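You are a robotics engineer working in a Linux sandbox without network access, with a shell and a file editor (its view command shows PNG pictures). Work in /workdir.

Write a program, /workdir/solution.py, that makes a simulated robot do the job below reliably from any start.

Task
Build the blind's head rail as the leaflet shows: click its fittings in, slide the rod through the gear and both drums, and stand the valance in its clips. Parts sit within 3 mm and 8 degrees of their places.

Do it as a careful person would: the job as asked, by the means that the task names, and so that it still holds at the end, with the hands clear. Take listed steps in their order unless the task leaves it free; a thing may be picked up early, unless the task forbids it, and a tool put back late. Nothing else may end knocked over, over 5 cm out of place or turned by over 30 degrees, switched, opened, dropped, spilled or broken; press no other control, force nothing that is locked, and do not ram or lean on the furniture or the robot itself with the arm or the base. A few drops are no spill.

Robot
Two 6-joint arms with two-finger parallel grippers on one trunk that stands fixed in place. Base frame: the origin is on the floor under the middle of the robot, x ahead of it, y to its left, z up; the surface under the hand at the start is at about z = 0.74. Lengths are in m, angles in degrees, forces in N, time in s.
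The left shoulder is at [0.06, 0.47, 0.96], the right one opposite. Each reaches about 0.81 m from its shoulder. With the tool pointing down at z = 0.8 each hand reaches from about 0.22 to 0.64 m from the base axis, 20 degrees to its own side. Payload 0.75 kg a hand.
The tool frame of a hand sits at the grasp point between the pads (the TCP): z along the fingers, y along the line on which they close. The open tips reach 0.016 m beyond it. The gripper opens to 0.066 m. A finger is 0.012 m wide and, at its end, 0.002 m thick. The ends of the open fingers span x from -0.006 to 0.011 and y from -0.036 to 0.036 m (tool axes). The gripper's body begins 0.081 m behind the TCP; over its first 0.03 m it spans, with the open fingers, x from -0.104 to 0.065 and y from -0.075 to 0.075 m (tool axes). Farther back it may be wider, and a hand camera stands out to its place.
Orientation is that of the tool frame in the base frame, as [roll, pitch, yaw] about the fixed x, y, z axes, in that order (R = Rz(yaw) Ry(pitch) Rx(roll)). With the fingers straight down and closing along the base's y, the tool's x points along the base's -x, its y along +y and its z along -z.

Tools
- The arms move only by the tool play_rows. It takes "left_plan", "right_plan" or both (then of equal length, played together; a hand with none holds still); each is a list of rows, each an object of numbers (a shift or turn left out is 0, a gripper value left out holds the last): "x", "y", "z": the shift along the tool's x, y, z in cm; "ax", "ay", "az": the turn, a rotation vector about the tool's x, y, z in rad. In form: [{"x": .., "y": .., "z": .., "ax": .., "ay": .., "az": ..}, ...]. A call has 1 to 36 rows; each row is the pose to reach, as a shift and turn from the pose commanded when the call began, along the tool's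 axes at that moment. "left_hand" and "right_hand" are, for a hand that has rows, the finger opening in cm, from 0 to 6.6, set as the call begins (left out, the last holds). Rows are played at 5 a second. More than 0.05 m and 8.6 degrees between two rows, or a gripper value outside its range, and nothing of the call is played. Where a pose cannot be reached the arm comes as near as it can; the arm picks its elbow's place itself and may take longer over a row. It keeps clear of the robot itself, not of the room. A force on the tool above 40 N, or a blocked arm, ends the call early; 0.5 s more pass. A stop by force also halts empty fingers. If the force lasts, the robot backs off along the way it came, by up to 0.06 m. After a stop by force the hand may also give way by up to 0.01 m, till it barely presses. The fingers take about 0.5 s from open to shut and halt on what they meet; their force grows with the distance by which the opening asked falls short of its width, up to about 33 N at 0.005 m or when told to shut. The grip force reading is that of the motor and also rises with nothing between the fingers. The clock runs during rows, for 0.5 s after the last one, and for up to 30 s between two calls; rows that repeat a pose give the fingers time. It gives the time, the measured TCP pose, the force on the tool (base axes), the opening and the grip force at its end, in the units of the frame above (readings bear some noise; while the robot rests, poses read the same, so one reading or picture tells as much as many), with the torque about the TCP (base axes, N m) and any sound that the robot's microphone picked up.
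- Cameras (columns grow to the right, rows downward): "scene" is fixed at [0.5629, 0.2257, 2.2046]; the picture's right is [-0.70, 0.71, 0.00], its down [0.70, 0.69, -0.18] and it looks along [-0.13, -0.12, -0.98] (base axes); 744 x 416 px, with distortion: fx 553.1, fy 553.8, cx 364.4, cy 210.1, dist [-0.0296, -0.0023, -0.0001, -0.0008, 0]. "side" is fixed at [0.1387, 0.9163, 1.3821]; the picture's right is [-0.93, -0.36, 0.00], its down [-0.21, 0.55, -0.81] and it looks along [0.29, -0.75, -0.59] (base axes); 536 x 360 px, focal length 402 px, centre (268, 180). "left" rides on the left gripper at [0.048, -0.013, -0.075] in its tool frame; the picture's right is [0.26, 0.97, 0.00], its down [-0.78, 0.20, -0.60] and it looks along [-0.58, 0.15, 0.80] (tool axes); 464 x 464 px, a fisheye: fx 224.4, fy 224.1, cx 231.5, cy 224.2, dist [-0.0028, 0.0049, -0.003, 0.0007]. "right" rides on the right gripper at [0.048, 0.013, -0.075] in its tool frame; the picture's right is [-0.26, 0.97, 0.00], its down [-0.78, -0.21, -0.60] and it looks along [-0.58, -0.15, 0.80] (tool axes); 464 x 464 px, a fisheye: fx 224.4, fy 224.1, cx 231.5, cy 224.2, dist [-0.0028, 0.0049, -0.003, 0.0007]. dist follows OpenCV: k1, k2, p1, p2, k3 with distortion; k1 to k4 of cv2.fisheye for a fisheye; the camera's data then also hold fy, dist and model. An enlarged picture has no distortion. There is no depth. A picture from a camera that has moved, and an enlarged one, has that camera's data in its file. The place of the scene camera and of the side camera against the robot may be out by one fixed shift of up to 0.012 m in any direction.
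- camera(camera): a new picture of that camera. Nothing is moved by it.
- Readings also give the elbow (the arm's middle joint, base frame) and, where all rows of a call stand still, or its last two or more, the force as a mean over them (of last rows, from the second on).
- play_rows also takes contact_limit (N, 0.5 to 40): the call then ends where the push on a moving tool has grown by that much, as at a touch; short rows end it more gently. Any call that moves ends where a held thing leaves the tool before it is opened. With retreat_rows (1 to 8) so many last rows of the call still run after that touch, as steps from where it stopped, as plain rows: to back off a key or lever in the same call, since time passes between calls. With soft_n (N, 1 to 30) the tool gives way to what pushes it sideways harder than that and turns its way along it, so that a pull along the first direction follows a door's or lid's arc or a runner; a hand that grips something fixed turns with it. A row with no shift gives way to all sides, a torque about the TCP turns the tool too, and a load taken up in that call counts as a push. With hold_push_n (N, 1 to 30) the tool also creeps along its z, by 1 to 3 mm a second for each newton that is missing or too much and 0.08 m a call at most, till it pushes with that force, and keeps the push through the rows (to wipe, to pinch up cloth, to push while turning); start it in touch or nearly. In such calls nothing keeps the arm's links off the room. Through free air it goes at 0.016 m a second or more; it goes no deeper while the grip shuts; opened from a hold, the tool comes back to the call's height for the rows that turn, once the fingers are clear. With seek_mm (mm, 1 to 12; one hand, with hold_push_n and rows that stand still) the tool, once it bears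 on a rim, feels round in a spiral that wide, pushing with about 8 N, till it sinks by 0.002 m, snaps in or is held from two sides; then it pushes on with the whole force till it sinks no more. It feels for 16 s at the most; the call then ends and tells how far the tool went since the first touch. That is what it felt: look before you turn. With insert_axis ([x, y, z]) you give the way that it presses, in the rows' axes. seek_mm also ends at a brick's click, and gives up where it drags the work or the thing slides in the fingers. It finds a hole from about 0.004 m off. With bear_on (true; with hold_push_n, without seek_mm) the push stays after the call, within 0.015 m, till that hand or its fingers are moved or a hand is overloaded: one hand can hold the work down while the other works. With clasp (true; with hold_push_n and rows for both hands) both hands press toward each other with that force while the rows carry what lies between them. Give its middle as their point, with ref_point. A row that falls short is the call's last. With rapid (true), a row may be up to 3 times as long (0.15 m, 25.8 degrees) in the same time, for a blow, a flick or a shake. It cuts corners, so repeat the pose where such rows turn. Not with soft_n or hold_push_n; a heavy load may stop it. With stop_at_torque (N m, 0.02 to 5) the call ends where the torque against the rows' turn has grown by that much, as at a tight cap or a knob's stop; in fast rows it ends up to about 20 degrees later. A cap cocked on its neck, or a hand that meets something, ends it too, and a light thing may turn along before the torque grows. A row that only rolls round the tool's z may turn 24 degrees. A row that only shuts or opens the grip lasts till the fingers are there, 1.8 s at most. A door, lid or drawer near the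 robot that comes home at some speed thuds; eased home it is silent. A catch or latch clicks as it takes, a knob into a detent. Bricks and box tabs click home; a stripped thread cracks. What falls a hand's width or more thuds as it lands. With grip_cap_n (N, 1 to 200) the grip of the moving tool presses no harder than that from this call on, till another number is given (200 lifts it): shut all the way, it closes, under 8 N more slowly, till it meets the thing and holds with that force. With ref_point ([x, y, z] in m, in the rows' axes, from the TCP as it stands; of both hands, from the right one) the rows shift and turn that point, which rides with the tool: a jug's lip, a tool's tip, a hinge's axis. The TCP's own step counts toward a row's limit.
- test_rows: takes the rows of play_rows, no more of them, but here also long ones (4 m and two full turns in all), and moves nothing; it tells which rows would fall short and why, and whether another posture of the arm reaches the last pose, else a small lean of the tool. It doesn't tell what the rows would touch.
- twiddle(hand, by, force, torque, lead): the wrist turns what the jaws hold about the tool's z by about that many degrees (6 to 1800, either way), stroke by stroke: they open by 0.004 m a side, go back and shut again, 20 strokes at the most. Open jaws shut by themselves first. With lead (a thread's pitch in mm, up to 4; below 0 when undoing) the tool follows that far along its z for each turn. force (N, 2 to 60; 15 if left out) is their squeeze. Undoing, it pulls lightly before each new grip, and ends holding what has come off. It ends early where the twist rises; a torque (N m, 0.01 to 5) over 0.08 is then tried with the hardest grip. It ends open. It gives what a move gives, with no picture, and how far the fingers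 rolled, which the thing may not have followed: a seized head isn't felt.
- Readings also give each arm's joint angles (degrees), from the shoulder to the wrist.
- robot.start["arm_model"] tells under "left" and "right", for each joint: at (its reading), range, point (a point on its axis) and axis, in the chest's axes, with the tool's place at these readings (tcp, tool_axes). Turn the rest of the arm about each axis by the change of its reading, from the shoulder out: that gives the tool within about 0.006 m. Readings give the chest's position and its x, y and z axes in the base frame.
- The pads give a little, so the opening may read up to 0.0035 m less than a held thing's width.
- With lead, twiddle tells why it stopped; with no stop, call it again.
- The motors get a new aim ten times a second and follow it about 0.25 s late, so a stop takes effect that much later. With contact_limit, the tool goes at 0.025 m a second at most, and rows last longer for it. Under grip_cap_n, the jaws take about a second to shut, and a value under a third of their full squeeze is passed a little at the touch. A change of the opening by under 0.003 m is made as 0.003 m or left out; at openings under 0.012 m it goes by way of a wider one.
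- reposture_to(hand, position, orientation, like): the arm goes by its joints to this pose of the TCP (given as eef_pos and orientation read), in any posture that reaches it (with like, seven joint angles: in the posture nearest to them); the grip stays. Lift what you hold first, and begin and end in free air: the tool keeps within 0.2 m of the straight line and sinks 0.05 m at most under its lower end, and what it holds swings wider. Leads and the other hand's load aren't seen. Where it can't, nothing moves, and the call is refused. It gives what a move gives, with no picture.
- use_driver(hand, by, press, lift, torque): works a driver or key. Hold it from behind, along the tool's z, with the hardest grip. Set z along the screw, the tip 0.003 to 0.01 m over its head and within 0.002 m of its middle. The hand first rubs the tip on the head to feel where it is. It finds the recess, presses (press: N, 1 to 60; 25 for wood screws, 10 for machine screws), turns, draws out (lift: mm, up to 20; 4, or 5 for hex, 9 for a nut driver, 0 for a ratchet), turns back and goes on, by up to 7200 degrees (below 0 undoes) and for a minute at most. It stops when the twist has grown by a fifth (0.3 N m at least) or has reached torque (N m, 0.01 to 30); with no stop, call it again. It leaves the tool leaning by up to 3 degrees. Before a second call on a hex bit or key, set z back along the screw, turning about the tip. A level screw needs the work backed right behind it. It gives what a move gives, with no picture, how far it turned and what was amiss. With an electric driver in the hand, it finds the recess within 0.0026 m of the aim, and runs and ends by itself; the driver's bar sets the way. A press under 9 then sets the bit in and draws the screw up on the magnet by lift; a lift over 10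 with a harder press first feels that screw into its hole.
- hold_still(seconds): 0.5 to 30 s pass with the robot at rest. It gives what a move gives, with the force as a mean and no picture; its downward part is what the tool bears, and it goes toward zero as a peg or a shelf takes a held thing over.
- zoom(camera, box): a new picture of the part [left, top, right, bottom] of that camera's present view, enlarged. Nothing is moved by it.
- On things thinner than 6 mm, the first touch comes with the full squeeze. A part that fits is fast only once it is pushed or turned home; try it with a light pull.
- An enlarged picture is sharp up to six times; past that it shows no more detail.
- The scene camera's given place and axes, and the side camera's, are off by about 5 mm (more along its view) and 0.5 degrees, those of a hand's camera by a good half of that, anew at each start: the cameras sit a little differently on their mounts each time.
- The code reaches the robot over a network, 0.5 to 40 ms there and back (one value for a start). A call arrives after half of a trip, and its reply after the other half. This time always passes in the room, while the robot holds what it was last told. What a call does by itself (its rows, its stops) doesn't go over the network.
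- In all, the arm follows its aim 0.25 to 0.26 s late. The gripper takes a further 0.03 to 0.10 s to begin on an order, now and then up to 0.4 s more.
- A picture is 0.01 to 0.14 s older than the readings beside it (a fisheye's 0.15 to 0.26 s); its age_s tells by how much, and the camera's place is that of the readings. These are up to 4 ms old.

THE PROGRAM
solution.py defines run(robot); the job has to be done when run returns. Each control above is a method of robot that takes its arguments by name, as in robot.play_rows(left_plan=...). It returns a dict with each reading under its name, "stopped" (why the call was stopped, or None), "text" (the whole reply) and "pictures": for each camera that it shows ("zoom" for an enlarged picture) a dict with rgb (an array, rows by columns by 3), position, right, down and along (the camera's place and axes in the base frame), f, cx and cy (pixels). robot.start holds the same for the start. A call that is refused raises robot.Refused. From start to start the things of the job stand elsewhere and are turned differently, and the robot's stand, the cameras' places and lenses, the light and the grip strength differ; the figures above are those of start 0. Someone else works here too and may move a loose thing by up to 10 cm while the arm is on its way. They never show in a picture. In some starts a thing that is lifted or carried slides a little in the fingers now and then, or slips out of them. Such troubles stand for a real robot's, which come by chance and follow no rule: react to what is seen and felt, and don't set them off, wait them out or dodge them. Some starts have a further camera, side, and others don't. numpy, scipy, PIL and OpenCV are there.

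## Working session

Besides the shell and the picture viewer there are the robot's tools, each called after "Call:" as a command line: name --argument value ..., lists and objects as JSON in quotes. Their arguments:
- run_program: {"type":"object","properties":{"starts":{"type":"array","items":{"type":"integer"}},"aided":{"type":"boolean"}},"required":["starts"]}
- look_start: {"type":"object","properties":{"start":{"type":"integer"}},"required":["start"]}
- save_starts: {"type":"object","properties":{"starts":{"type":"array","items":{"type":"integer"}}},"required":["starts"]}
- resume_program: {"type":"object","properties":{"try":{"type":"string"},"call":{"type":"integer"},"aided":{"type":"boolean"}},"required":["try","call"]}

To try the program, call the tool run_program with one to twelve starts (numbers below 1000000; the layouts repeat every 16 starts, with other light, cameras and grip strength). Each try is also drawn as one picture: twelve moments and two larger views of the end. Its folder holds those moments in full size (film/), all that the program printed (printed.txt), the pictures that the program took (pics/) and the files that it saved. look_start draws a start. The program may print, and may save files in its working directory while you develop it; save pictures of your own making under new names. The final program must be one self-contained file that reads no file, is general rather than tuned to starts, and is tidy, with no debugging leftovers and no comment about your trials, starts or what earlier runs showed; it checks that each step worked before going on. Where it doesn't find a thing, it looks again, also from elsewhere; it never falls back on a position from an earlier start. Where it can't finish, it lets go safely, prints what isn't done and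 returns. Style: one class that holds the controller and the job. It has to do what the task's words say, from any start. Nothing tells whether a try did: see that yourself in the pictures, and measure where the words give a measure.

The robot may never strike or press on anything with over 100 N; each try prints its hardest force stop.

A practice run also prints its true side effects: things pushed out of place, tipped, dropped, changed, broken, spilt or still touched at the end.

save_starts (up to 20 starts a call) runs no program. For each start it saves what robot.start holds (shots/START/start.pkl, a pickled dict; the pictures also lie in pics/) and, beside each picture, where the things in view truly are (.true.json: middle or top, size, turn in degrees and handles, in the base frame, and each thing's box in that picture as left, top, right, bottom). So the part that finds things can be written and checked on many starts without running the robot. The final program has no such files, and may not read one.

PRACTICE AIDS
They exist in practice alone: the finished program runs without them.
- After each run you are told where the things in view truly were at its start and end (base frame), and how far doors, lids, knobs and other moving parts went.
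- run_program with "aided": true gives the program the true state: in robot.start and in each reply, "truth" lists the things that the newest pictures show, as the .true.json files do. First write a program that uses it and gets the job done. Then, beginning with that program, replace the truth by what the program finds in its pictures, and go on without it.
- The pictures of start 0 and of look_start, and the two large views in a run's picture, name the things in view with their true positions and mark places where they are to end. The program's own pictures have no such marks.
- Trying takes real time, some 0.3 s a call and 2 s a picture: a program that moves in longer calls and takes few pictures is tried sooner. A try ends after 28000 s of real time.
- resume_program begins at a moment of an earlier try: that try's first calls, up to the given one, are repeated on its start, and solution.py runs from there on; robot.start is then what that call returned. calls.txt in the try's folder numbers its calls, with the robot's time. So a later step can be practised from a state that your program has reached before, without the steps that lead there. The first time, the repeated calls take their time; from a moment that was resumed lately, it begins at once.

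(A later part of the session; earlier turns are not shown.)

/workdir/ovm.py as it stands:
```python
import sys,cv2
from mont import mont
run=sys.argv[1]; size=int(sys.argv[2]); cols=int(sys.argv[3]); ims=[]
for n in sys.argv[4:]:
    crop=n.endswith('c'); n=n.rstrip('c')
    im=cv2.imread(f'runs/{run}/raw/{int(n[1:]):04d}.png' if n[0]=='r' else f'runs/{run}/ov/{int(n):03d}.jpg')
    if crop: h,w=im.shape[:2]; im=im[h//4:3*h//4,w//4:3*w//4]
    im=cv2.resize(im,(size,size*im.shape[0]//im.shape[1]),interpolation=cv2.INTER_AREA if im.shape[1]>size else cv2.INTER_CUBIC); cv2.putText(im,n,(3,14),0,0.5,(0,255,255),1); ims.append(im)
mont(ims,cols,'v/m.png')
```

```bash
cd /workdir; python3 ovm.py 030_start79 620 3 061 067 r285c >/dev/null; ls v/m.png; grep -n "out of reach" -B3 runs/030_start82/calls.log | cut -c1-400 | head -20; grep -n "out of reach" runs/030_start73/calls.log runs/030_start77/calls.log | cut -c1-500; grep -n "OUT OF" -B8 runs/030_start73/log.txt runs/030_start77/log.txt | cut -c1-200; cat src/b_fit.py
```

```text
v/m.png
14383-left_finger_force: 0.1
14384-left_joint angles: [12.1, 60.0, 0.0, 39.0, 26.1, 66.3, -89.2]
14385-left_elbow: [0.3429, 0.4089, 1.0593]
14386:left hand out of reach, approached as far as the arm can: row 1 (row 1: the arm is stretched; short by 0.0 m and 3.0 degrees)
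runs/030_start73/calls.log:8378:right hand out of reach, approached as far as the arm can: row 4 (row 4: the arm would meet the robot's body; short by 0.006 m and 0.0 degrees)
runs/030_start77/calls.log:3728:left hand out of reach, approached as far as the arm can: row 3 (row 3: the arm would meet the robot's body; short by 0.004 m and 0.0 degrees)
runs/030_start73/log.txt-368-1040.5 c493 TROUBLE the valance clip is not where it was
runs/030_start73/log.txt-369-1043.5 c495 INSPECT clip [270. -10. 740.]
runs/030_start73/log.txt-370-1049.2 c497   look109 rail57[-0.6  0.4  0.1] boar68[-0.3  0.8  0.4] vala72
runs/030_start73/log.txt-371-1049.2 c499   NOTE clip [270.  -10.  747.9] -> [236.  -12.7 747.9] up [ 1. -0.  0.] f0.85 c0.49 m6.8
runs/030_start73/log.txt-372-1049.2 c500   look110 clip89[-0.2  0.1 -0.1] rail60[-0.3 -0.1 -0.2] boar73 rest58
runs/030_start73/log.txt-373-1049.2 c500   -> True
runs/030_start73/log.txt-374-1049.2 c500 PICK clip right w9 o15 tw0 legs2 cost4.6 [236.3 -12.4 747.9] z [ -0.  -0. -10.]
runs/030_start73/log.txt-375-1060.0 c502   look111 clip72[ 0.4  0.3 -0. ] boar68[ 0.5 -0.8 -0.2] clip89 rail92
runs/030_start73/log.txt:376:1063.6 c504 OUT OF REACH
--
runs/030_start77/log.txt-144- 450.0 c221   offset [-0.1 -0.4 -1.2] [-0.4  0.  -0. ]
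runs/030_start77/log.txt-145- 451.4 c222   fingers 29.9 -> 30.0
runs/030_start77/log.txt-146- 453.7 c224   look50 drum57[-0.4  0.3  0.3] rail77[ 0.1 -0.5 -0. ] crad56 lock62 rod75
runs/030_start77/log.txt-147- 453.7 c224   seated True [99.1 -0.5 24.1] [ -0.2   0.2 179.4]
runs/030_start77/log.txt-148- 453.7 c224   offset [-0.7 -0.5  0.3] [ -0.2   0.2 179.4]
runs/030_start77/log.txt-149- 453.7 c224 CHECKPOINT s5 rail [476.3 198.5 740.1]
runs/030_start77/log.txt-150- 453.7 c224 PICK cove left w10 o26 tw0 legs1 cost0.3 [254.  317.6 749.9] z [ 0.2  1.3 -9.9]
runs/030_start77/log.txt-151- 460.9 c226   look51 cove78[ 0.7 -0.4 -0.1] boar69[ 0.3 -0.2  0.1]
runs/030_start77/log.txt:152: 467.7 c231 OUT OF REACH


# ---------------------------------------------------------------- fitting the edges of solids to a picture

def prepare(picture):
    """Adds the smoothed picture and its colour gradients, scaled so that 1 is a faint edge."""
    if 'slopes' not in picture:
        raw = np.asarray(picture['rgb'], np.float32)
        smooth = cv2.GaussianBlur(raw, (0, 0), 0.8)
        slopes = [cv2.Sobel(smooth, cv2.CV_32F, 1 - k, k, scale=0.125) for k in (0, 1)]
        size = np.sqrt((slopes[0] ** 2 + slopes[1] ** 2).mean(2))
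        noise = float(np.percentile(size[::3, ::3], 35))
        picture.update(smooth=smooth, slopes=slopes,
                       faint=0.4 + 2.0 * noise + 0.012 * cv2.blur(smooth.mean(2), (5, 5)))
    return picture


def edge_samples(picture, items, index, step=3.0, most=500):
    """The visible edge samples of one of the items, a list of (body, its pose in the camera's frame)."""
    body, frame = items[index][:2]
    eye = inverse(frame)[:3, 3]
    sight = eye - body.points
    first, second = (sight * body.first).sum(1), (sight * body.second).sum(1)
    distance = np.linalg.norm(sight, axis=1)
    outline = first * second < 0
    density = body.spacing * picture['f'] / distance / step
    chosen = np.flatnonzero((outline | (body.sharp & (first > 0))) & (body.rank < density))
    seen = apply(frame, body.points[chosen])
    chosen = chosen[in_picture(picture, seen, project(picture, seen))]
    if len(chosen) > 2 * most:
        chosen = chosen[body.rank[chosen] < np.minimum(density[chosen], 1) * 2 * most / len(chosen)]
    sight, n1, n2 = unit(sight[chosen]), body.first[chosen], body.second[chosen]
    outward = unit(np.cross(body.along[chosen], sight))
    outward *= np.sign((outward * (n1 + n2)).sum(1, keepdims=True) + 1e-12)
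    probes = apply(frame, body.points[chosen] + 0.3 * MM * sight + 0.05 * MM * unit(n1 + n2))
    clear = np.ones(len(chosen), bool)
    for other, place, *_ in items:
        back = inverse(place)
        clear[clear] = ~blocked(other, back[:3, 3], apply(back, probes[clear]))
    clear &= np.linalg.norm(np.cross(body.along[chosen], sight), axis=1) > 0.3
    bulge = np.where(outline[chosen, None], outward, unit(n1 + n2))
    core = (n1 + n2) / np.maximum(1 + (n1 * n2).sum(1, keepdims=True), 0.5)
    points = body.points[chosen] + body.fillet[chosen] * (bulge - core)
    weight = np.where(body.hollow[chosen], 0.4, np.where(outline[chosen], 1.0, 0.6))
    chosen = chosen[clear]
    return Record(index=chosen, points=points[clear], along=body.along[chosen], outward=outward[clear],
                  weight=weight[clear], outline=outline[chosen] & ~body.hollow[chosen])


def edge_geometry(picture, frame, edges):
    """Pixels, outward normals in the picture, and how a nudge of the pose moves each sample along its normal."""
    points = apply(frame, edges.points)
    pixels = project(picture, points)
    rates = np.stack([project(picture, points + 1e-6 * axis) - pixels for axis in (X, Y, Z)], -1) * 1e6
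    tangent = unit(np.einsum('nij,nj->ni', rates, edges.along @ frame[:3, :3].T))
    normal = np.stack([-tangent[:, 1], tangent[:, 0]], -1)
    pull = np.einsum('ni,nij->nj', normal, rates)
    sign = np.sign((pull * (edges.outward @ frame[:3, :3].T)).sum(1, keepdims=True) + 1e-12)
    pull *= sign
    return pixels, normal * sign, np.hstack([pull, np.cross(points - frame[:3, 3], pull)])


def edge_profiles(picture, pixels, normal, reach):
    """How clearly the picture shows an edge of each sample's direction, pixel by pixel along its normal."""
    offsets = np.arange(-reach, reach + 1, dtype=np.float32)
    spots = pixels[:, None] + offsets[None, :, None] * normal[:, None]
    gx, gy = (np.mean([sample(slope, spots + run * normal[:, None, ::-1] * (1, -1)) for run in range(-4, 5, 2)], axis=0)
              for slope in picture['slopes'])
    nx, ny = normal[:, None, :1].astype(np.float32), normal[:, None, 1:].astype(np.float32)
    across = np.sqrt(((gx * nx + gy * ny) ** 2).mean(2))
    along = np.sqrt(((gy * nx - gx * ny) ** 2).mean(2))
    strength = (np.maximum(across - 1.2 * along, 0) / sample(picture['faint'], spots))[:, 1:-1]
    left, middle, right = across[:, :-2], across[:, 1:-1], across[:, 2:]
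    peak = (middle >= left) & (middle > right)
    fine = 0.5 * (left - right) / np.minimum(left - 2 * middle + right, -1e-6)
    quality = strength ** 2 / (0.25 + strength ** 2) * (0.7 + 0.3 * np.tanh(strength / 4))
    return offsets[1:-1] + np.clip(fine, -0.5, 0.5), np.where(peak, quality, 0)


def match_edges(picture, items, frames, samples, reach):
    """For all samples: the candidate edges, and the rates by which the items' nudges move the samples."""
    rows, offsets, qualities = [], [], []
    for k, (frame, edges) in enumerate(zip(frames, samples)):
        if len(edges.points):
            pixels, normal, rates = edge_geometry(picture, frame, edges)
            offset, quality = edge_profiles(picture, pixels, normal, reach)
            row = np.zeros((len(rates), 6 * len(frames)))
            row[:, 6 * k:6 * k + 6] = rates
            rows.append(row)
            offsets.append(offset)
            qualities.append(quality)
    return np.vstack(rows), np.vstack(offsets), np.vstack(qualities)


def best_match(offsets, qualities, moved, width):
    miss = offsets - moved[:, None]
    support = qualities * np.exp(-0.5 * (miss / width) ** 2)
    best = support.argmax(1)[:, None]
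    return np.take_along_axis(miss, best, 1)[:, 0], np.take_along_axis(support, best, 1)[:, 0]


def fit_edges(picture, items, count, spread, search=True, trust=0.05):
    """Fits the first `count` items to the picture; the others only hide things.

    `spread` maps independent unit errors to the items' nudges. The result holds the fitted poses, the
    information that the picture gives on their nudges, and for each item the share of its edges that were found.
    """
    prepare(picture)
    start = [item[1] for item in items[:count]]

    def placed(errors):
        steps = (spread @ errors).reshape(-1, 6)
        return [nudge(frame, step) for frame, step in zip(start, steps)]

    def visible(frames, step, most):
        scene = [(item[0], frame) for item, frame in zip(items, frames)] + list(items[count:])
        return [edge_samples(picture, scene, k, step, most) for k in range(count)]

    def descend(errors, rates, offsets, qualities, weight, widths):
        change = np.zeros(len(errors))
        for width in widths:
            miss, support = best_match(offsets, qualities, rates @ change, width)
            pull = weight * support / (support + 0.25) * trust * 4 / width ** 2
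            change += np.linalg.solve(rates.T @ (rates * pull[:, None]) + np.eye(len(errors)),
                                      rates.T @ (pull * miss) - errors - change)
        miss, support = best_match(offsets, qualities, rates @ change, widths[-1])
        merit = (weight * support).sum() * trust * 4 - 0.5 * (errors + change) @ (errors + change)
        return errors + change, merit

    guesses = [np.zeros(spread.shape[1])]
    samples = visible(start, 5.0, 160)
    if sum(len(edges.points) for edges in samples) < 8:
        return None
    if search:
        guesses += coarse_guesses(picture, start, samples, spread)
    outcomes = []
    for errors in guesses:
        frames = placed(errors)
        if errors.any():
            samples = visible(frames, 5.0, 160)
        if sum(len(edges.points) for edges in samples) >= 8:
            weight = np.concatenate([edges.weight for edges in samples])
            for reach, widths in ((9, (3.0, 2.5, 2.0)), (5, (1.6, 1.2, 1.0))):
                rates, offsets, qualities = match_edges(picture, items, placed(errors), samples, reach)
                errors, merit = descend(errors, rates @ spread, offsets, qualities, weight, widths)
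            outcomes.append((merit, errors))
    errors = max(outcomes, key=lambda outcome: outcome[0])[1]
    samples = visible(placed(errors), 2.5, 450)
    weight = np.concatenate([edges.weight for edges in samples])
    if len(weight) < 8:
        return None
    for widths in ((1.2, 1.0, 0.8), (0.8, 0.7, 0.7)):
        rates, offsets, qualities = match_edges(picture, items, placed(errors), samples, 4)
        before = errors
        errors, _ = descend(errors, rates @ spread, offsets, qualities, weight, widths)
    miss, support = best_match(offsets, qualities, rates @ spread @ (errors - before), 0.8)
    pull = weight * support / (support + 0.25) * trust * 4 / 0.7 ** 2
    owner = np.concatenate([np.full(len(edges.points), k) for k, edges in enumerate(samples)])
    amount = np.bincount(owner, weight, count)
    return Record(frames=placed(errors), errors=errors, information=rates.T @ (rates * pull[:, None]),
                  gradient=rates.T @ (pull * miss), amount=amount, samples=samples, miss=miss, support=support,
                  found=np.bincount(owner, weight * support, count) / np.maximum(amount, 1e-9))


def direction_maps(picture, window, cell):
    """For eight directions: how clearly each cell of the window shows an edge that runs that way."""
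    gx, gy = (slope[window] for slope in picture['slopes'])
    xx, yy, xy = (a[..., 0] * b[..., 0] + a[..., 1] * b[..., 1] + a[..., 2] * b[..., 2]
                  for a, b in ((gx, gx), (gy, gy), (gx, gy)))
    size = np.hypot(xx - yy, 2 * xy) + np.float32(1e-6)
    strength = size / (3 * picture['faint'][window] ** 2)
    quality = strength / (3 + strength) * (0.6 + 0.4 * strength / (40 + strength))
    cosine, sine = (xx - yy) / size, 2 * xy / size
    maps = []
    for k in range(8):
        match = np.maximum(cosine * np.float32(math.cos(k * math.pi / 4)) + sine * np.float32(math.sin(k * math.pi / 4)), 0)
        maps.append(cv2.dilate(quality * match * match, np.ones((cell, cell), np.uint8), anchor=(0, 0))[::cell, ::cell])
    return np.stack(maps, -1)


def coarse_guesses(picture, frames, samples, spread, keep=3):
    """Errors within the spread under which the samples fall near edges of their own direction."""
    pixels, normals, rates = [], [], []
    for k, (frame, edges) in enumerate(zip(frames, samples)):
        if len(edges.points):
            here, normal, _ = edge_geometry(picture, frame, edges)
            steps = [project(picture, apply(nudge(frame, 1e-5 * step), edges.points)) - here for step in np.eye(6)]
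            pixels.append(here)
            normals.append(normal)
            rates.append(np.stack(steps, -1) * 1e5 @ spread[6 * k:6 * k + 6])
    pixels, normals, rates = np.vstack(pixels), np.vstack(normals), np.vstack(rates)
    weight = np.concatenate([edges.weight for edges in samples]).astype(np.float32)
    _, sizes, axes = np.linalg.svd(rates.reshape(-1, rates.shape[2]) / math.sqrt(len(rates)), full_matrices=False)
    axes, sizes = axes[sizes > 0.3], sizes[sizes > 0.3]
    if not len(sizes) or sizes[0] < 0.8:
        return []
    rates = (rates @ axes.T).astype(np.float32)
    reach = min(3.5 * sizes[0] + 6, 120)
    left, top = np.maximum(pixels.min(0) - reach, 0).astype(int)
    right, bottom = (pixels.max(0) + reach).astype(int)
    cell = 2 if sizes[0] > 4 else 1
    maps = direction_maps(picture, (slice(top, bottom), slice(left, right)), cell)
    direction = np.rint(np.arctan2(normals[:, 1], normals[:, 0]) * 8 / math.pi).astype(int)[:, None] % 8
    base = ((pixels - (left, top) + 0.5) / cell).astype(np.float32)
    random = np.random.default_rng(0)
    crowd = random.normal(size=(1500, len(sizes))) * 1.25
    for width in np.geomspace(max(sizes[0] / 3.5, 1.8), 1.3, 4):
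        span = 2 * int(0.7 * width / cell + 0.5) + 1
        field = cv2.GaussianBlur(cv2.dilate(maps, np.ones((span, span), np.uint8)), (0, 0), 0.6 * width / cell)
        field -= 0.5 * cv2.blur(field, (4 * span + 5, 4 * span + 5))
        u, v = (np.clip(base[:, k:k + 1] + rates[:, k] @ (crowd.T / cell).astype(np.float32), 0,
                        field.shape[1 - k] - 1).astype(np.int32) for k in (0, 1))
        merit = weight @ field[v, u, direction] / weight.sum() - 0.002 * (crowd ** 2).sum(1)
        order, leaders = np.argsort(-merit)[:300], []
        while len(order) and len(leaders) < 10:
            leaders.append(crowd[order[0]])
            order = order[np.linalg.norm((crowd[order] - leaders[-1]) * sizes, axis=1) > 1.5 * width]
        scatter = np.minimum(0.8 * width / sizes, 0.8)
        crowd = np.vstack([leaders] + [leader + random.normal(size=(90, len(sizes))) * scatter for leader in leaders])
    return [leader @ axes for leader in leaders[:keep]]
```

View /workdir/v/m.png

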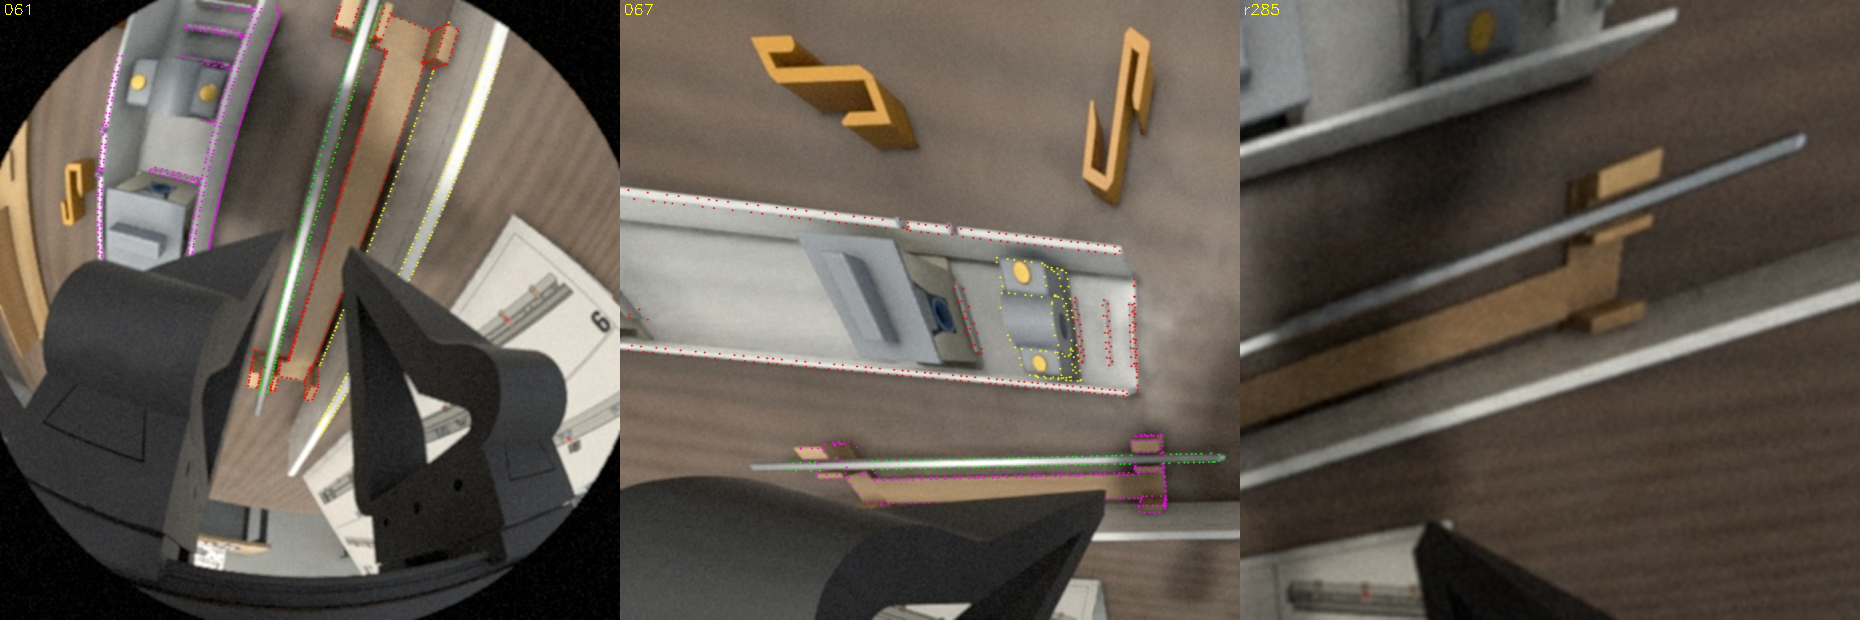

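```bash
cd /workdir; cat runs/02[4-7]*/printed.txt runs/030*/printed.txt | sed 's/While fitting the \(left \|right \|middle \)\?//; s/row [0-9]* //' | sort | uniq -c | sort -rn | cut -c1-170; ls -d runs/02[4-7]* runs/030* | wc -l; grep -c "SHIFT.*held" runs/030*/log.txt runs/027*/log.txt | tr '\n' ' '; grep -h "SOUND" runs/030*/log.txt runs/027*/log.txt | sed 's/.*SOUND//' | sort | uniq -c
```

```text
     22 end plate: it does not click this way up.
     21 tilt rod: the tilt rod does not go all the way in.
     18 tilt rod: the tilt rod is not where it was.
     13 end plate: the end plate does not go in.
     13 end plate: no way was found to bring the right end plate to its place.
     12 end plate: the end plate is not where it was.
     11 tilt rod: no way was found to bring the tilt rod to the gear.
      9 tilt gear: the fingers missed the tilt gear.
      9 drum cover: the fingers missed the drum cover.
      8 ladder drum: no way was found to bring the right ladder drum to its place.
      8 end plate: no way was found to bring the end plate on.
      7 valance clip: the valance clip is nowhere to be seen.
      4 end plate: the fingers missed the end plate.
      3 tilt rod: the fingers missed the tilt rod.
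      3 ladder drum: the fingers missed the ladder drum.
      2 tilt gear: the left arm was stopped: stopped in (left hand): the held thing left the tool; the commanded pose is now the measured one.
      2 cord lock: the cord lock is not where it was.
      1 valance: the valance is not in its place.
      1 valance: the left arm was stopped: stopped in (left hand): the held thing left the tool; the commanded pose is now the measured one.
      1 valance: the left arm was stopped: out of reach.
      1 valance: no way was found to bring the valance on.
      1 valance clip: the valance clip is not where it was.
      1 valance clip: the right arm was stopped: out of reach.
      1 valance clip: no way was found to bring the right valance clip to its place.
      1 drum cover: the left arm was stopped: out of reach.
38
runs/030_start72/log.txt:9 runs/030_start73/log.txt:2 runs/030_start74/log.txt:5 runs/030_start75/log.txt:6 runs/030_start76/log.txt:2 runs/030_start77/log.txt:4 runs/030_start78/log.txt:4 runs/030_start79/log.txt:0 runs/030_start80/log.txt:3 runs/030_start81/log.txt:4 runs/030_start82/log.txt:6 runs/030_start83/log.txt:4 runs/027_start60/log.txt:6 runs/027_start61/log.txt:2 runs/027_start62/log.txt:5 runs/027_start63/log.txt:0 runs/027_start64/log.txt:5 runs/027_start65/log.txt:6 runs/027_start66/log.txt:8 runs/027_start67/log.txt:2 runs/027_start68/log.txt:1 runs/027_start69/log.txt:6 runs/027_start70/log.txt:5 runs/027_start71/log.txt:6       2  heard: pop
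    236  heard: snap
      1  heard: thud
```

```bash
cd /workdir; cat src/e_find.py; cat rawlib.py ovm.py g1.py
```

```text
# ---------------------------------------------------------------- finding things in a view from above

GRAIN = 0.8 * MM                            # the size of a pixel on the table
WORK_AREA = (0.15, 0.86, -0.46, 0.82)       # x from, x to, y from, y to


def overhead(views, area):
    """Joins pictures from one place, a list of (picture, camera pose), into one that looks straight down."""
    eye = views[0][1][:3, 3]
    xs, ys = np.arange(area[1], area[0], -GRAIN), np.arange(area[3], area[2], -GRAIN)
    grid = np.stack(np.broadcast_arrays(xs[:, None], ys[None], TABLE), -1)
    total, weights = np.zeros(grid.shape, np.float32), np.zeros(grid.shape[:2], np.float32)
    coarse = cv2.resize(grid, None, fx=0.25, fy=0.25, interpolation=cv2.INTER_AREA)
    for picture, camera in views:
        points = apply(inverse(camera), coarse)
        pixels = project(picture, points)
        inside = in_picture(picture, points, pixels, 1).astype(np.uint8)
        weight = np.minimum(cv2.distanceTransform(inside, cv2.DIST_L1, 3), 6) ** 2 * (picture['f'] / 1000) ** 8
        pixels, weight = (cv2.resize(a.astype(np.float32), None, fx=4, fy=4) for a in (pixels, weight))
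        window = np.s_[:min(len(xs), len(weight)), :min(len(ys), weight.shape[1])]
        total[window] += (sample(picture['rgb'], pixels) * weight[..., None])[window]
        weights[window] += weight[window]
    valid = weights > 0
    rgb = total / np.where(valid, weights, 1)[..., None]
    rgb[~valid] = np.median(rgb[::5, ::5][valid[::5, ::5]], axis=0)
    return dict(rgb=rgb, valid=valid, position=eye, right=-Y, down=-X, along=-Z, f=(eye[2] - TABLE) / GRAIN,
                cx=(ys[0] - eye[1]) / GRAIN + 0.5, cy=(xs[0] - eye[0]) / GRAIN + 0.5)


def spot_at(picture, camera, pixel, height):
    """The point on the table under the place, this high above it, that a pixel of a view from above shows."""
    ray = camera[:3, :3] @ (pixel[0] + 0.5 - picture['cx'], pixel[1] + 0.5 - picture['cy'], picture['f'])
    return camera[:3, 3] + ray * (TABLE + height - camera[2, 3]) / ray[2] - height * Z


def silhouette(picture, body, frame, mask=None, value=1):
    """The pixels that a body covers; its pose is given in the camera's frame."""
    mask = np.zeros(picture['rgb'].shape[:2], np.uint8) if mask is None else mask
    for corners in np.split(project(picture, apply(frame, body.corners)), body.splits):
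        cv2.fillConvexPoly(mask, cv2.convexHull(np.rint(np.clip(corners, -4000, 4000) * 8).astype(np.int32)), value, shift=3)
    return mask


def outline_matches(picture, camera, body, frames, reach, cell, others=()):
    """Slides each of these poses over the table, and gives the best place of each with how well its edges match."""
    if ('maps', cell) not in picture:
        maps = direction_maps(prepare(picture), np.s_[:, :], cell)
        maps = cv2.GaussianBlur(cv2.dilate(maps, np.ones((2, 2), np.uint8), anchor=(1, 1)), (0, 0), 0.8)
        picture['maps', cell] = np.ascontiguousarray((maps - 0.5 * cv2.blur(maps, (11, 11))).transpose(2, 0, 1))
    span, back, matches = int(reach / GRAIN / cell), inverse(camera), []
    maps = picture['maps', cell]
    for frame in frames:
        edges = edge_samples(picture, [(body, back @ frame), *others], 0, 3.0, 70)
        if len(edges.points) < 10:
            continue
        pixels, normals, _ = edge_geometry(picture, back @ frame, edges)
        directions = np.rint(np.arctan2(normals[:, 1], normals[:, 0]) * 8 / math.pi).astype(int) % 8
        score = np.zeros((2 * span + 1, 2 * span + 1), np.float32)
        for (u, v), direction, weight in zip(((pixels + 0.5) / cell + 0.5).astype(int) - span, directions, edges.weight):
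            patch = maps[direction, max(v, 0):max(v + 2 * span + 1, 0), max(u, 0):max(u + 2 * span + 1, 0)]
            score[max(-v, 0):max(-v, 0) + patch.shape[0], max(-u, 0):max(-u, 0) + patch.shape[1]] += np.float32(weight) * patch
        v, u = np.unravel_index(score.argmax(), score.shape)
        step = camera[:3, :2] @ (u - span, v - span) * cell * (camera[2, 3] - frame[2, 3] - 0.01) / picture['f']
        matches.append((score.max() / edges.weight.sum(), pose((*step[:2], 0)) @ frame))
    return sorted(matches, key=lambda match: -match[0])


def lying_spread(camera, frame, place, spin, lift=0.1, tilt=0.1):
    """The spread, in the camera's axes, of a pose that may be off along the table (mm, degrees)."""
    return np.kron(np.eye(2), camera[:3, :3].T) @ np.diag(np.array([place, place, lift, tilt, tilt, spin]) * np.repeat([MM, DEG], 3))


def tints(picture):
    """Each pixel's colour against the table's around it."""
    if 'tints' not in picture:
        red, green, blue = np.log(prepare(picture)['smooth'][::2, ::2] + 4).transpose(2, 0, 1)
        colour = np.stack([(red + green + blue) / 3, red - green, blue - green], -1)
        valid = picture['valid'][::2, ::2]
        small, known = colour[::4, ::4], valid[::4, ::4]
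        points = small[known][::7] / (0.25, 0.03, 0.04)
        table = np.broadcast_to(points[np.argmax([(np.abs(points - p).max(1) < 1).sum() for p in points[::20]]) * 20]
                                * (0.25, 0.03, 0.04), small.shape)
        for _ in range(2):
            weight = (known & (np.abs(small - table) < (0.35, 0.06, 0.08)).all(2)).astype(np.float32)[..., None]
            table = ((cv2.GaussianBlur(small * weight, (0, 0), 10) + 0.01 * table)
                     / (cv2.GaussianBlur(weight, (0, 0), 10)[..., None] + 0.01))
        picture['tints'] = (colour - cv2.resize(table.astype(np.float32), colour.shape[1::-1])) * valid[..., None]
    return picture['tints']


def table_area(picture):
    """The pixels, at half the picture's size, within the outline of the table; the floor beside it has another hue."""
    colour = tints(picture)
    plain = (colour[..., 0] > -0.9) & (np.abs(colour[..., 2] - colour[..., 1]) < 0.08) & picture['valid'][::2, ::2]
    plain = cv2.morphologyEx(plain.astype(np.uint8), cv2.MORPH_OPEN, np.ones((15, 15), np.uint8), borderValue=0)
    if plain.any():
        cv2.fillConvexPoly(plain, cv2.convexHull(cv2.findNonZero(plain)), 1)
    return cv2.dilate(plain, np.ones((3, 3), np.uint8)) > 0


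def likeness(picture, kind):
    """How much each pixel, at half the picture's size, has this kind's colour rather than the table's."""
    def distance(shade):
        return cv2.transform(((tints(picture) - shade[:3]) / shade[3:]) ** 2, np.ones((1, 3)))

    if kind.name not in picture:
        own = np.exp(-np.min([distance(shade) for shade in kind.tint], axis=0) / 4)
        picture[kind.name] = own * (1 - np.exp(-distance(np.float32([0, 0, 0, 0.25, 0.04, 0.05])) / 3))
    return picture[kind.name]


def colour_spots(picture, camera, kind, free, most):
    """Places and turns at which a patch of this kind's colour and size stands out from what is around it."""
    field = cv2.resize((likeness(picture, kind) - 0.3 * kind.long) * free, None, fx=0.5, fy=0.5, interpolation=cv2.INTER_AREA)
    middle = np.array(field.shape[::-1]) * 2
    spot = spot_at(picture, camera, middle, 0)
    best, turns = np.zeros_like(field), np.zeros_like(field)
    for yaw in range(-126, -53, 4) if kind.long else range(0, 180, 30):
        shape = silhouette(picture, kind.body, inverse(camera) @ pose(spot) @ turn(Z, yaw) @ kind.rests[0])
        shape = cv2.resize(shape.astype(np.float32), field.shape[::-1], interpolation=cv2.INTER_AREA)
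        ring = cv2.dilate(shape, np.ones((9, 9), np.uint8)) - cv2.dilate(shape, np.ones((3, 3), np.uint8))
        left, top, width, height = cv2.boundingRect(np.vstack([cv2.findNonZero(ring), [[middle // 4]]]).astype(np.int32))
        kernel = (shape / shape.sum() - ring / ring.sum())[top:top + height, left:left + width]
        score = cv2.filter2D(field, -1, kernel, anchor=tuple(int(v) for v in middle // 4 - (left, top)),
                             borderType=cv2.BORDER_CONSTANT)
        turns[score > best], best = yaw, np.maximum(best, score)
    spots = []
    while len(spots) < most and best.max() > 0.08:
        v, u = np.unravel_index(best.argmax(), best.shape)
        spots.append((spot_at(picture, camera, (4 * u + 2, 4 * v + 2), 0), float(turns[v, u])))
        cv2.circle(best, (int(u), int(v)), 9, 0, -1)
    return spots


def near_board(known, point):
    """Whether a small thing at this point may be lying on the board or leaning on it."""
    return any(body is BOARD.body and (np.abs(apply(inverse(frame), point)[:2]) < body.high[:2] + 0.028).all()
               for body, frame in known)


def sighting(picture, camera, kind, spot, yaw, known, free):
    """The pose near a spot in which this kind of thing explains the picture best, or None."""
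    back, best = inverse(camera), None
    others = [(body, back @ frame) for body, frame in known if body is not BOARD.body
              and np.linalg.norm(apply(frame, body.centre) - spot) < body.radius + 0.1]
    yaws = yaw + np.arange(-6, 6.1, 1) if kind.long else range(0, 180 if kind.rolls else 360, 10)
    leaning = not kind.long and near_board(known, spot)
    for rank, rest in enumerate(kind.rests):
        frames = [pose(spot + leaning * 0.003 * Z) @ turn(Z, angle) @ rest for angle in yaws]
        matches = outline_matches(picture, camera, kind.body, frames, 0.06 if kind.long else 0.02, 2, others)
        for match, frame in matches[:6 if leaning else 3]:
            if match < 0.15 or (best and match < 0.8 * best.match):
                break
            spread = lying_spread(camera, frame, 2, 1 if kind.long else 6, *((3, 10) if leaning else ()))
            fit = fit_edges(picture, [(kind.body, back @ frame), *others], 1, spread, leaning or kind.long)
            if fit is not None:
                shape = silhouette(picture, kind.body, fit.frames[0])
                colour = float(likeness(picture, kind)[(shape[::2, ::2] > 0) & free].sum() / (shape[::2, ::2].sum() + 1))
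                merit = math.sqrt(fit.amount[0]) * (fit.found[0] - 0.22) * min(colour / 0.35, 1) * (1 if rank < kind.usual else 0.85)
                if best is None or merit > best.merit:
                    best = Record(kind=kind, frame=camera @ fit.frames[0], found=fit.found[0], colour=colour, merit=merit,
                                  match=match, shape=shape, leaning=leaning)
    return best


def find_things(picture, camera, wanted, known):
    """Looks for the wanted kinds (one entry for each thing) apart from the known things, a list of (body, pose)."""
    wanted, taken = list(wanted), np.zeros(picture['rgb'].shape[:2], np.uint8)
    under, margin = taken.copy(), np.ones((5, 5), np.uint8)
    for body, frame in known:
        silhouette(picture, body, inverse(camera) @ frame, under if body is BOARD.body else taken)
    colour = tints(picture)
    wooden = (cv2.dilate(under, margin)[::2, ::2] > 0) & (colour[..., 1] < 0.2 - 0.17 * colour[..., 0]) & (colour[..., 2] < 0)
    free = ((cv2.dilate(taken, margin) == 0) & picture['valid'])[::2, ::2] & ~wooden & table_area(picture)
    sightings = [sighting(picture, camera, kind, spot, yaw, known, free) for kind in {id(kind): kind for kind in wanted}.values()
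                 for spot, yaw in colour_spots(picture, camera, kind, free, 2 if kind.long else 6)]
    found = []
    for seen in sorted(filter(None, sightings), key=lambda seen: -seen.merit):
        fresh = (seen.shape > taken).sum() > 0.6 * seen.shape.sum()
        if fresh and seen.merit > 1.2 and any(kind is seen.kind for kind in wanted):
            wanted.pop([kind is seen.kind for kind in wanted].index(True))
            taken |= seen.shape
            found.append(seen)
    return found
from dev import *
exec(open('/workdir/dbg.py').read())
class Dummy: t=0; n=0
class Q(J):
    save_pics=False
    def log(s,*a):
        if getattr(s,'verbose',0): print(*a)
def raw(run,n):
    j=Q.__new__(Q); j.robot=Dummy(); j.restore(f'runs/{run}/raw/{n:04d}.pkl'); p,node=j.shot
    p=dict(p,rgb=cv2.imread(f'runs/{run}/raw/{n:04d}.png')[...,::-1].copy()); return j,p,node
def ck(run,name):
    j=Q.__new__(Q); j.robot=Dummy(); j.restore(f'runs/{run}/ck_{name}.pkl'); return j
np.set_printoptions(precision=2,suppress=True,linewidth=200)
import sys,cv2
from mont import mont
run=sys.argv[1]; size=int(sys.argv[2]); cols=int(sys.argv[3]); ims=[]
for n in sys.argv[4:]:
    crop=n.endswith('c'); n=n.rstrip('c')
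    im=cv2.imread(f'runs/{run}/raw/{int(n[1:]):04d}.png' if n[0]=='r' else f'runs/{run}/ov/{int(n):03d}.jpg')
    if crop: h,w=im.shape[:2]; im=im[h//4:3*h//4,w//4:3*w//4]
    im=cv2.resize(im,(size,size*im.shape[0]//im.shape[1]),interpolation=cv2.INTER_AREA if im.shape[1]>size else cv2.INTER_CUBIC); cv2.putText(im,n,(3,14),0,0.5,(0,255,255),1); ims.append(im)
mont(ims,cols,'v/m.png')
from f13 import *
def desc(j,t,p):
    if p is None: return 'NONE'
    T=j.place(t)@p.grip; U=p.frame@p.grip
    return f"{p.arm.name[0]}{p.legs}{'H' if p.hangs else ''}{'T%.0f'%(np.linalg.norm(p.twist)/DEG) if p.twist.any() else ''}:{p.cost:.1f}(w{p.width/MM:.0f},{np.arccos(-T[2,2])/DEG:.0f}>{np.arccos(-U[2,2])/DEG:.0f})"
def diag(j,t,frames,least):
    k=t.kind; ob=j.obstacles([t]); out=[]
    for arm in j.arms:
        n=0; ok=[]
        for F in frames:
            c=j.posture_cost(arm,F@k.grips.tools)
            for g in np.flatnonzero(np.isfinite(c)):
                if hand_room(F@k.grips.tools[g],k.grips.widths[g],[])<MM: continue
                n+=1
                if np.isfinite(j.opening_for(F@k.grips.tools[g],k.grips.widths[g],ob,(k.body,F),least)[0]): ok.append((round(k.grips.widths[g]/MM),round(np.arccos(-(F@k.grips.tools[g])[2,2])/DEG)))
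        out.append(f'{arm.name[0]} reach{n} free{len(ok)} {sorted(set(ok))[:4]}')
    return ' | '.join(out)
def make(s):
    L,j,pic=setup(s); j.rail=[t for t in j.things if t.kind is RAIL][0]
    j.mishaps=[]
    for t in j.things: t.step=None
    j.table_marks=np.vstack([apply(j.place(t),t.kind.body.corners) for t in j.things]); return j
if __name__=='__main__':
  for s in map(int,sys.argv[1:]):
    j=make(s); txt=[]; t0=time.time(); extra=[]; m=j.rail_move()
    if m is not None:
        p=j.plan(j.rail,[pose(m)@j.place(j.rail)]); txt.append(f'RAIL{m[:2]/MM} {desc(j,j.rail,p)}')
        if p: j.rail.frame=p.frame
    for st in STEPS:
        c=[t for t in j.things if t.kind is st.kind and t.step is None]
        if not c: continue
        if st.kind is ROD: t=c[0]
        else:
            for again in (0,1):
                t1=time.time(); ways=[(t,j.next_leg(t,j.seats(st))) for t in c]; t,p=min(ways,key=lambda w:w[1].cost if w[1] else 99)
                if p is None and st.kind is CLIP and not again:
                    v=j.thing_of(VALANCE); q=j.next_leg(v,j.standing_places(v)); txt.append('ASIDE '+desc(j,v,q))
                    if q: j.restate(v,None,q.frame,np.ones(6)); txt.append(f'{q.frame[:2,3]/MM} {math.atan2(q.frame[1,0],q.frame[0,0])/DEG:.0f}'); continue
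                break
            if p is None or p.cost>4.5 or st.kind in (CLIP,VALANCE): txt.append(st.kind.name.split()[-1][:3]+' '+desc(j,t,p)+(f' {time.time()-t1:.0f}s' if time.time()-t1>12 else ''))
            if p is None:
                extra.append(f'   {st.name}: goal {diag(j,t,j.seats(st),3*MM)}  spots {len(j.free_spots(t))}')
                for u in c: extra.append(f'       from {j.middle_of(u)[:2]/MM} {diag(j,u,[j.place(u)],5*MM)}')
        j.restate(t,j.rail,st.seat,np.ones(6)); t.step=st
    print(s,round(time.time()-t0),' '.join(txt),*['\n'+e for e in extra],flush=True)
```

```bash
cd /workdir; grep -n "pop\|thud" -B12 -A8 runs/030*/log.txt runs/027*/log.txt | grep -v "  look" | cut -c6-190
```

```text
030_start73/log.txt-352- 981.1 c469 CHECKPOINT s11 rail [415.8 109.9 740.3]
030_start73/log.txt-353- 981.1 c469 PICK clip left w9 o25 tw0 legs2 cost4.6 [313.6 281.3 748.1] z [-1.8  1.2 -9.8]
030_start73/log.txt-354- 986.0 c471   SHIFT clip  [ 0.4 -2.3 -0.1 -0.3  0.2  2.1]
030_start73/log.txt-356- 993.5 c476   sink 4 [-1.7  0.  16.7] -> [-0.3 -0.6 -0.4 -0.  -0.2 -0.1] 0.54
030_start73/log.txt-357- 994.9 c477   fingers 0.0 -> 8.6
030_start73/log.txt-359- 997.8 c479   in hand [ 0.7 -0.  -0.3 -0.  -0.  -0. ]
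030_start73/log.txt-360- 997.8 c479 PUT clip [263.1  10.1 747.9]
030_start73/log.txt-361-1003.3 c481   SHIFT clip held [  3.4  -1.2  -2.1  -5.7 -17.2  -1.8]
030_start73/log.txt-363-1016.8 c486   sink 4 [  8.6 -20.3  84.9] -> [  9.  -21.1  84.1  -8.2  -3.6  -0.2] 0.54
030_start73/log.txt:364:1017.9 c487   SOUND heard: thud
030_start73/log.txt-365-1017.9 c487   fingers 24.6 -> 24.6
030_start73/log.txt-366-1019.2 c488 PICK clip right w9 o25 tw0 legs1 cost1.8 [270.  -10.  747.9] z [-1.4  7.8 -6.1]
030_start73/log.txt-368-1040.5 c493 TROUBLE the valance clip is not where it was
030_start73/log.txt-369-1043.5 c495 INSPECT clip [270. -10. 740.]
030_start73/log.txt-371-1049.2 c499   NOTE clip [270.  -10.  747.9] -> [236.  -12.7 747.9] up [ 1. -0.  0.] f0.85 c0.49 m6.8

030_start78/log.txt-382-1158.3 c538   in hand [-0.6 -0.1  1.7  0.3  0.5  0.3]
030_start78/log.txt-383-1158.3 c538 INSERT plat on rail release26 z [  0.1   0.  -10. ]
030_start78/log.txt-386-1169.2 c546   sink 4 [ 1.  -0.7  9. ] -> [ 0.4 -0.8  2.3  0.1  0.2  0.3] 0.54
030_start78/log.txt-387-1169.2 c546   offset [ 0.8  0.4 33.2] [-0.2  0.2  0.3]
030_start78/log.txt-389-1175.4 c551   sink 3 [ 0.5  0.3 11.6] -> [ 0.  -0.2  2.   0.2  0.1  0.1] 0.51
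030_start78/log.txt-390-1175.4 c551   offset [0.3 0.  1. ] [-0.1  0.2  0.1]
030_start78/log.txt-391-1177.3 c552   SOUND heard: snap
030_start78/log.txt-392-1177.3 c552   bear 22 [-0.  -0.3 -1.5  0.1 -0.1  0. ]
030_start78/log.txt:393:1178.2 c553   SOUND heard: pop
030_start78/log.txt-394-1180.1 c554   SOUND heard: snap
030_start78/log.txt-395-1180.1 c554   bear 30 [ 0.5 -0.1 -0.1  0.3 -0.3 -0.1]
030_start78/log.txt-396-1182.5 c556   fingers 25.9 -> 25.8
030_start78/log.txt-398-1185.2 c558   seated True [212.5   0.3   1. ] [-0.7 -0.4  0.3]
030_start78/log.txt-399-1185.2 c558 CHECKPOINT s10 rail [420.6 110.3 740.2]
030_start78/log.txt-400-1185.2 c558 PICK clip right w9 o25 tw0 legs2 cost4.0 [ 310.8 -134.1  747.9] z [-4.4  2.5 -8.7]

027_start68/log.txt-482-1388.2 c686   in hand [-1.6 -0.  -0.4  0.  -0.2  0.9]
027_start68/log.txt-483-1388.2 c686 INSERT clip on rail release24 z [ 0.1  6.1 -7.9]
027_start68/log.txt-486-1405.5 c695   sink 4 [-1.9 -2.1  6.3] -> [-1.3 -1.6 -2.7 -0.2  0.2  0.2] 0.86
027_start68/log.txt-487-1405.5 c695   offset [ 1.7 -3.3 29.4] [-0.2 -0.2  0.2]
027_start68/log.txt-489-1413.2 c701   sink 4 [-1.3  0.1 17.2] -> [-0.3  0.4  3.   0.1 -0.3  0.1] 0.89
027_start68/log.txt-490-1413.2 c701   offset [-0.4 -0.2  2. ] [0.3 0.1 0.1]
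027_start68/log.txt-491-1415.1 c702   SOUND heard: snap
027_start68/log.txt-492-1415.1 c702   bear 22 [-0.5 -0.9 -1.5 -0.1 -0.6  0.5]
027_start68/log.txt:493:1416.2 c703   SOUND heard: pop
027_start68/log.txt-494-1418.2 c704   SOUND heard: snap
027_start68/log.txt-495-1418.2 c704   bear 30 [ 0.4 -0.9 -2.7 -0.1 -1.4  0.7]
027_start68/log.txt-496-1420.6 c706   fingers 24.5 -> 24.5
027_start68/log.txt-498-1422.7 c708   seated True [138.6 -29.5   1.6] [-0.3 -0.   2.1]
027_start68/log.txt-499-1422.7 c708 CHECKPOINT s13 rail [513.7 192.7 740.1]
027_start68/log.txt-500-1422.7 c708 PICK vala left w6 o22 tw0 legs1 cost1.6 [631.  172.2 772.1] z [ 0.2 -5.  -8.7]
```

```bash
cd /workdir; awk '/^--- 480 /{p=1} /^--- 488 /{p=0} p' runs/030_start73/calls.log | grep -v "^left_\|^chest\|torque\|finger_force" | cut -c1-260; echo; awk '/^--- 864 /{p=1} /^--- 872 /{p=0} p' runs/030_start82/calls.log | grep -v "^right_\|^chest\|torque\|finger_force\|elbow" | cut -c1-260
```

```text
--- 480 play_rows
time: 1003.3
right_eef_pos: [0.1119, -0.6643, 1.0764]
right_orientation: [-179.9, -0.1, 105.1]
right_contact_force: [-0.7, -0.1, -0.1]
right_grip_width: 0.0659
right_joint angles: [-74.9, -29.8, 0.0, 114.7, -0.1, 95.2, -0.1]
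right_elbow: [0.035, -0.3763, 1.2498]
left joints allow a turn about the tool's z of: [160.0, -180.0]
--- 481 zoom
1.46 times; it has an f, cx and cy of its own
--- 482 play_rows
time: 1006.7
right_eef_pos: [0.1119, -0.6643, 1.0764]
right_orientation: [-179.9, -0.1, 105.1]
right_contact_force: [-0.5, 1.0, -0.6]
right_grip_width: 0.0659
right_joint angles: [-74.9, -29.8, 0.0, 114.7, -0.1, 95.2, -0.1]
right_elbow: [0.035, -0.3763, 1.2498]
left joints allow a turn about the tool's z of: [160.0, -190.0]
--- 483 play_rows
time: 1007.9
right_eef_pos: [0.1119, -0.6643, 1.0764]
right_orientation: [-179.9, -0.1, 105.1]
right_contact_force: [-0.1, -0.1, -0.2]
right_grip_width: 0.0659
right_joint angles: [-74.9, -29.8, 0.0, 114.7, -0.1, 95.2, -0.1]
right_elbow: [0.035, -0.3763, 1.2498]
left joints allow a turn about the tool's z of: [160.0, -190.0]
--- 484 play_rows
time: 1009.0
right_eef_pos: [0.1119, -0.6643, 1.0764]
right_orientation: [-179.9, -0.1, 105.1]
right_contact_force: [0.0, 0.2, 0.4]
right_grip_width: 0.0659
right_joint angles: [-74.9, -29.8, 0.0, 114.7, -0.1, 95.2, -0.1]
right_elbow: [0.035, -0.3763, 1.2498]
left joints allow a turn about the tool's z of: [160.0, -190.0]
--- 485 play_rows
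time: 1010.4
right_eef_pos: [0.1119, -0.6643, 1.0764]
right_orientation: [-179.9, -0.1, 105.1]
right_contact_force: [-1.2, 0.4, -0.2]
right_grip_width: 0.0659
right_joint angles: [-74.9, -29.8, 0.0, 114.7, -0.1, 95.2, -0.1]
right_elbow: [0.035, -0.3763, 1.2498]
left joints allow a turn about the tool's z of: [160.0, -190.0]
--- 486 play_rows
time: 1016.8
right_eef_pos: [0.1119, -0.6643, 1.0764]
right_orientation: [-179.9, -0.1, 105.1]
right_contact_force: [0.5, 0.3, 0.1]
right_grip_width: 0.0659
right_joint angles: [-74.9, -29.8, 0.0, 114.8, -0.1, 95.2, -0.1]
right_elbow: [0.035, -0.3763, 1.2498]
left joints allow a turn about the tool's z of: [160.0, -190.0]
--- 487 play_rows
time: 1017.9
right_eef_pos: [0.1119, -0.6643, 1.0764]
right_orientation: [-179.9, -0.1, 105.1]
right_contact_force: [-0.4, 0.8, 0.1]
right_mean force: [0.1, 0.2, -0.05]
right_grip_width: 0.0659
right_joint angles: [-74.9, -29.8, 0.0, 114.8, -0.1, 95.2, -0.1]
right_elbow: [0.035, -0.3763, 1.2498]
left joints allow a turn about the tool's z of: [160.0, -190.0]
heard: thud

--- 864 camera
taken
--- 865 play_rows
time: 1664.8
left_eef_pos: [0.6577, 0.2589, 0.836]
left_orientation: [169.2, 25.2, 83.5]
left_contact_force: [-10.2, 2.0, 6.0]
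left_grip_width: 0.0237
left_joint angles: [12.3, 58.8, 0.0, 41.0, 25.3, 67.8, -88.9]
left joints allow a turn about the tool's z of: [80.0, -260.0]
--- 866 play_rows
time: 1666.0
left_eef_pos: [0.6549, 0.2586, 0.8404]
left_orientation: [170.4, 24.6, 83.7]
left_contact_force: [-15.5, 3.3, -0.5]
left_grip_width: 0.0237
left_joint angles: [12.5, 59.0, 0.0, 39.4, 24.4, 70.2, -87.8]
left joints allow a turn about the tool's z of: [80.0, -260.0]
--- 867 play_rows
time: 1667.1
left_eef_pos: [0.655, 0.2572, 0.844]
left_orientation: [170.7, 25.0, 84.1]
left_contact_force: [-9.5, 0.6, 0.6]
left_grip_width: 0.0237
left_joint angles: [12.5, 59.0, 0.0, 38.7, 24.7, 70.8, -87.2]
left joints allow a turn about the tool's z of: [80.0, -260.0]
--- 868 play_rows
time: 1668.2
left_eef_pos: [0.6537, 0.2583, 0.8391]
left_orientation: [170.8, 24.7, 84.0]
left_contact_force: [0.1, 0.0, -2.4]
left_grip_width: 0.0237
left_joint angles: [12.5, 59.0, 0.0, 39.6, 24.5, 70.3, -87.7]
left joints allow a turn about the tool's z of: [80.0, -260.0]
--- 869 play_rows
time: 1670.6
left_eef_pos: [0.6668, 0.2573, 0.8364]
left_orientation: [166.6, 26.0, 83.0]
left_contact_force: [6.4, -0.1, 15.4]
left_grip_width: 0.0234
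left_joint angles: [12.1, 59.4, 0.0, 40.3, 26.3, 65.6, -89.8]
left joints allow a turn about the tool's z of: [80.0, -260.0]
--- 870 play_rows
time: 1672.5
left_eef_pos: [0.6662, 0.2568, 0.836]
left_orientation: [167.1, 25.9, 83.2]
left_contact_force: [-9.8, 2.5, 14.9]
left_grip_width: 0.0234
left_joint angles: [12.2, 59.7, 0.0, 39.7, 26.0, 66.3, -89.2]
left joints allow a turn about the tool's z of: [80.0, -260.0]
--- 871 play_rows
time: 1673.8
left_eef_pos: [0.6669, 0.2572, 0.833]
left_orientation: [167.1, 25.8, 83.2]
left_contact_force: [-7.6, 1.5, 13.0]
left_mean force: [-7.55, 2.44, 12.85]
left_grip_width: 0.0
left_joint angles: [12.2, 60.3, 0.0, 39.0, 25.9, 66.5, -89.2]
left joints allow a turn about the tool's z of: [80.0, -260.0]
```

```bash
cd /workdir; awk '/^--- 480 /{p=1} /^--- 488 /{p=0} p' runs/030_start73/calls.log | grep  "^---\|^left_eef\|^left_joint\|^left_cont\|^left_ori" | cut -c1-260; sed -n 480,487p runs/030_start73/calls.txt | cut -c1-300
```

```text
--- 480 play_rows
left_eef_pos: [0.2725, -0.0304, 0.8385]
left_orientation: [-178.6, 0.7, 101.2]
left_contact_force: [-3.8, 8.7, -0.4]
left_joint angles: [66.4, 45.6, 0.0, 61.7, 1.6, 72.4, -13.0]
--- 481 zoom
--- 482 play_rows
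left_eef_pos: [0.2817, -0.0546, 0.8406]
left_orientation: [-174.6, -7.8, 97.9]
left_contact_force: [-0.9, 1.3, -0.9]
left_joint angles: [66.0, 69.8, 0.0, 14.5, 3.1, 104.7, -15.2]
--- 483 play_rows
left_eef_pos: [0.2715, -0.0312, 0.8509]
left_orientation: [-172.7, -14.8, 97.7]
left_contact_force: [4.1, -8.3, -2.4]
left_joint angles: [66.0, 68.3, 0.0, 16.6, 3.1, 111.3, -14.6]
--- 484 play_rows
left_eef_pos: [0.2705, -0.0286, 0.8567]
left_orientation: [-172.5, -15.4, 97.6]
left_contact_force: [1.3, -1.3, -2.2]
left_joint angles: [66.0, 68.3, 0.0, 15.6, 3.1, 113.0, -14.6]
--- 485 play_rows
left_eef_pos: [0.27, -0.0271, 0.866]
left_orientation: [-172.5, -15.4, 97.6]
left_contact_force: [-2.9, 5.9, 2.0]
left_joint angles: [66.0, 67.7, 0.0, 15.0, 3.2, 114.2, -14.6]
--- 486 play_rows
left_eef_pos: [0.2821, -0.0553, 0.8398]
left_orientation: [-174.7, -7.6, 97.9]
left_contact_force: [0.9, 0.2, -2.2]
left_joint angles: [66.0, 71.3, 0.0, 11.6, 3.1, 105.9, -15.2]
--- 487 play_rows
left_eef_pos: [0.2819, -0.0547, 0.8401]
left_orientation: [-174.6, -7.8, 97.8]
left_contact_force: [-0.3, 0.6, -1.7]
left_joint angles: [66.0, 71.2, 0.0, 11.7, 3.1, 106.1, -15.2]
480 1003.3 s play_rows
481 1003.3 s zoom
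482 1006.7 s play_rows
483 1007.9 s play_rows
484 1009.0 s play_rows
485 1010.4 s play_rows
486 1016.8 s play_rows
487 1017.9 s play_rows
```

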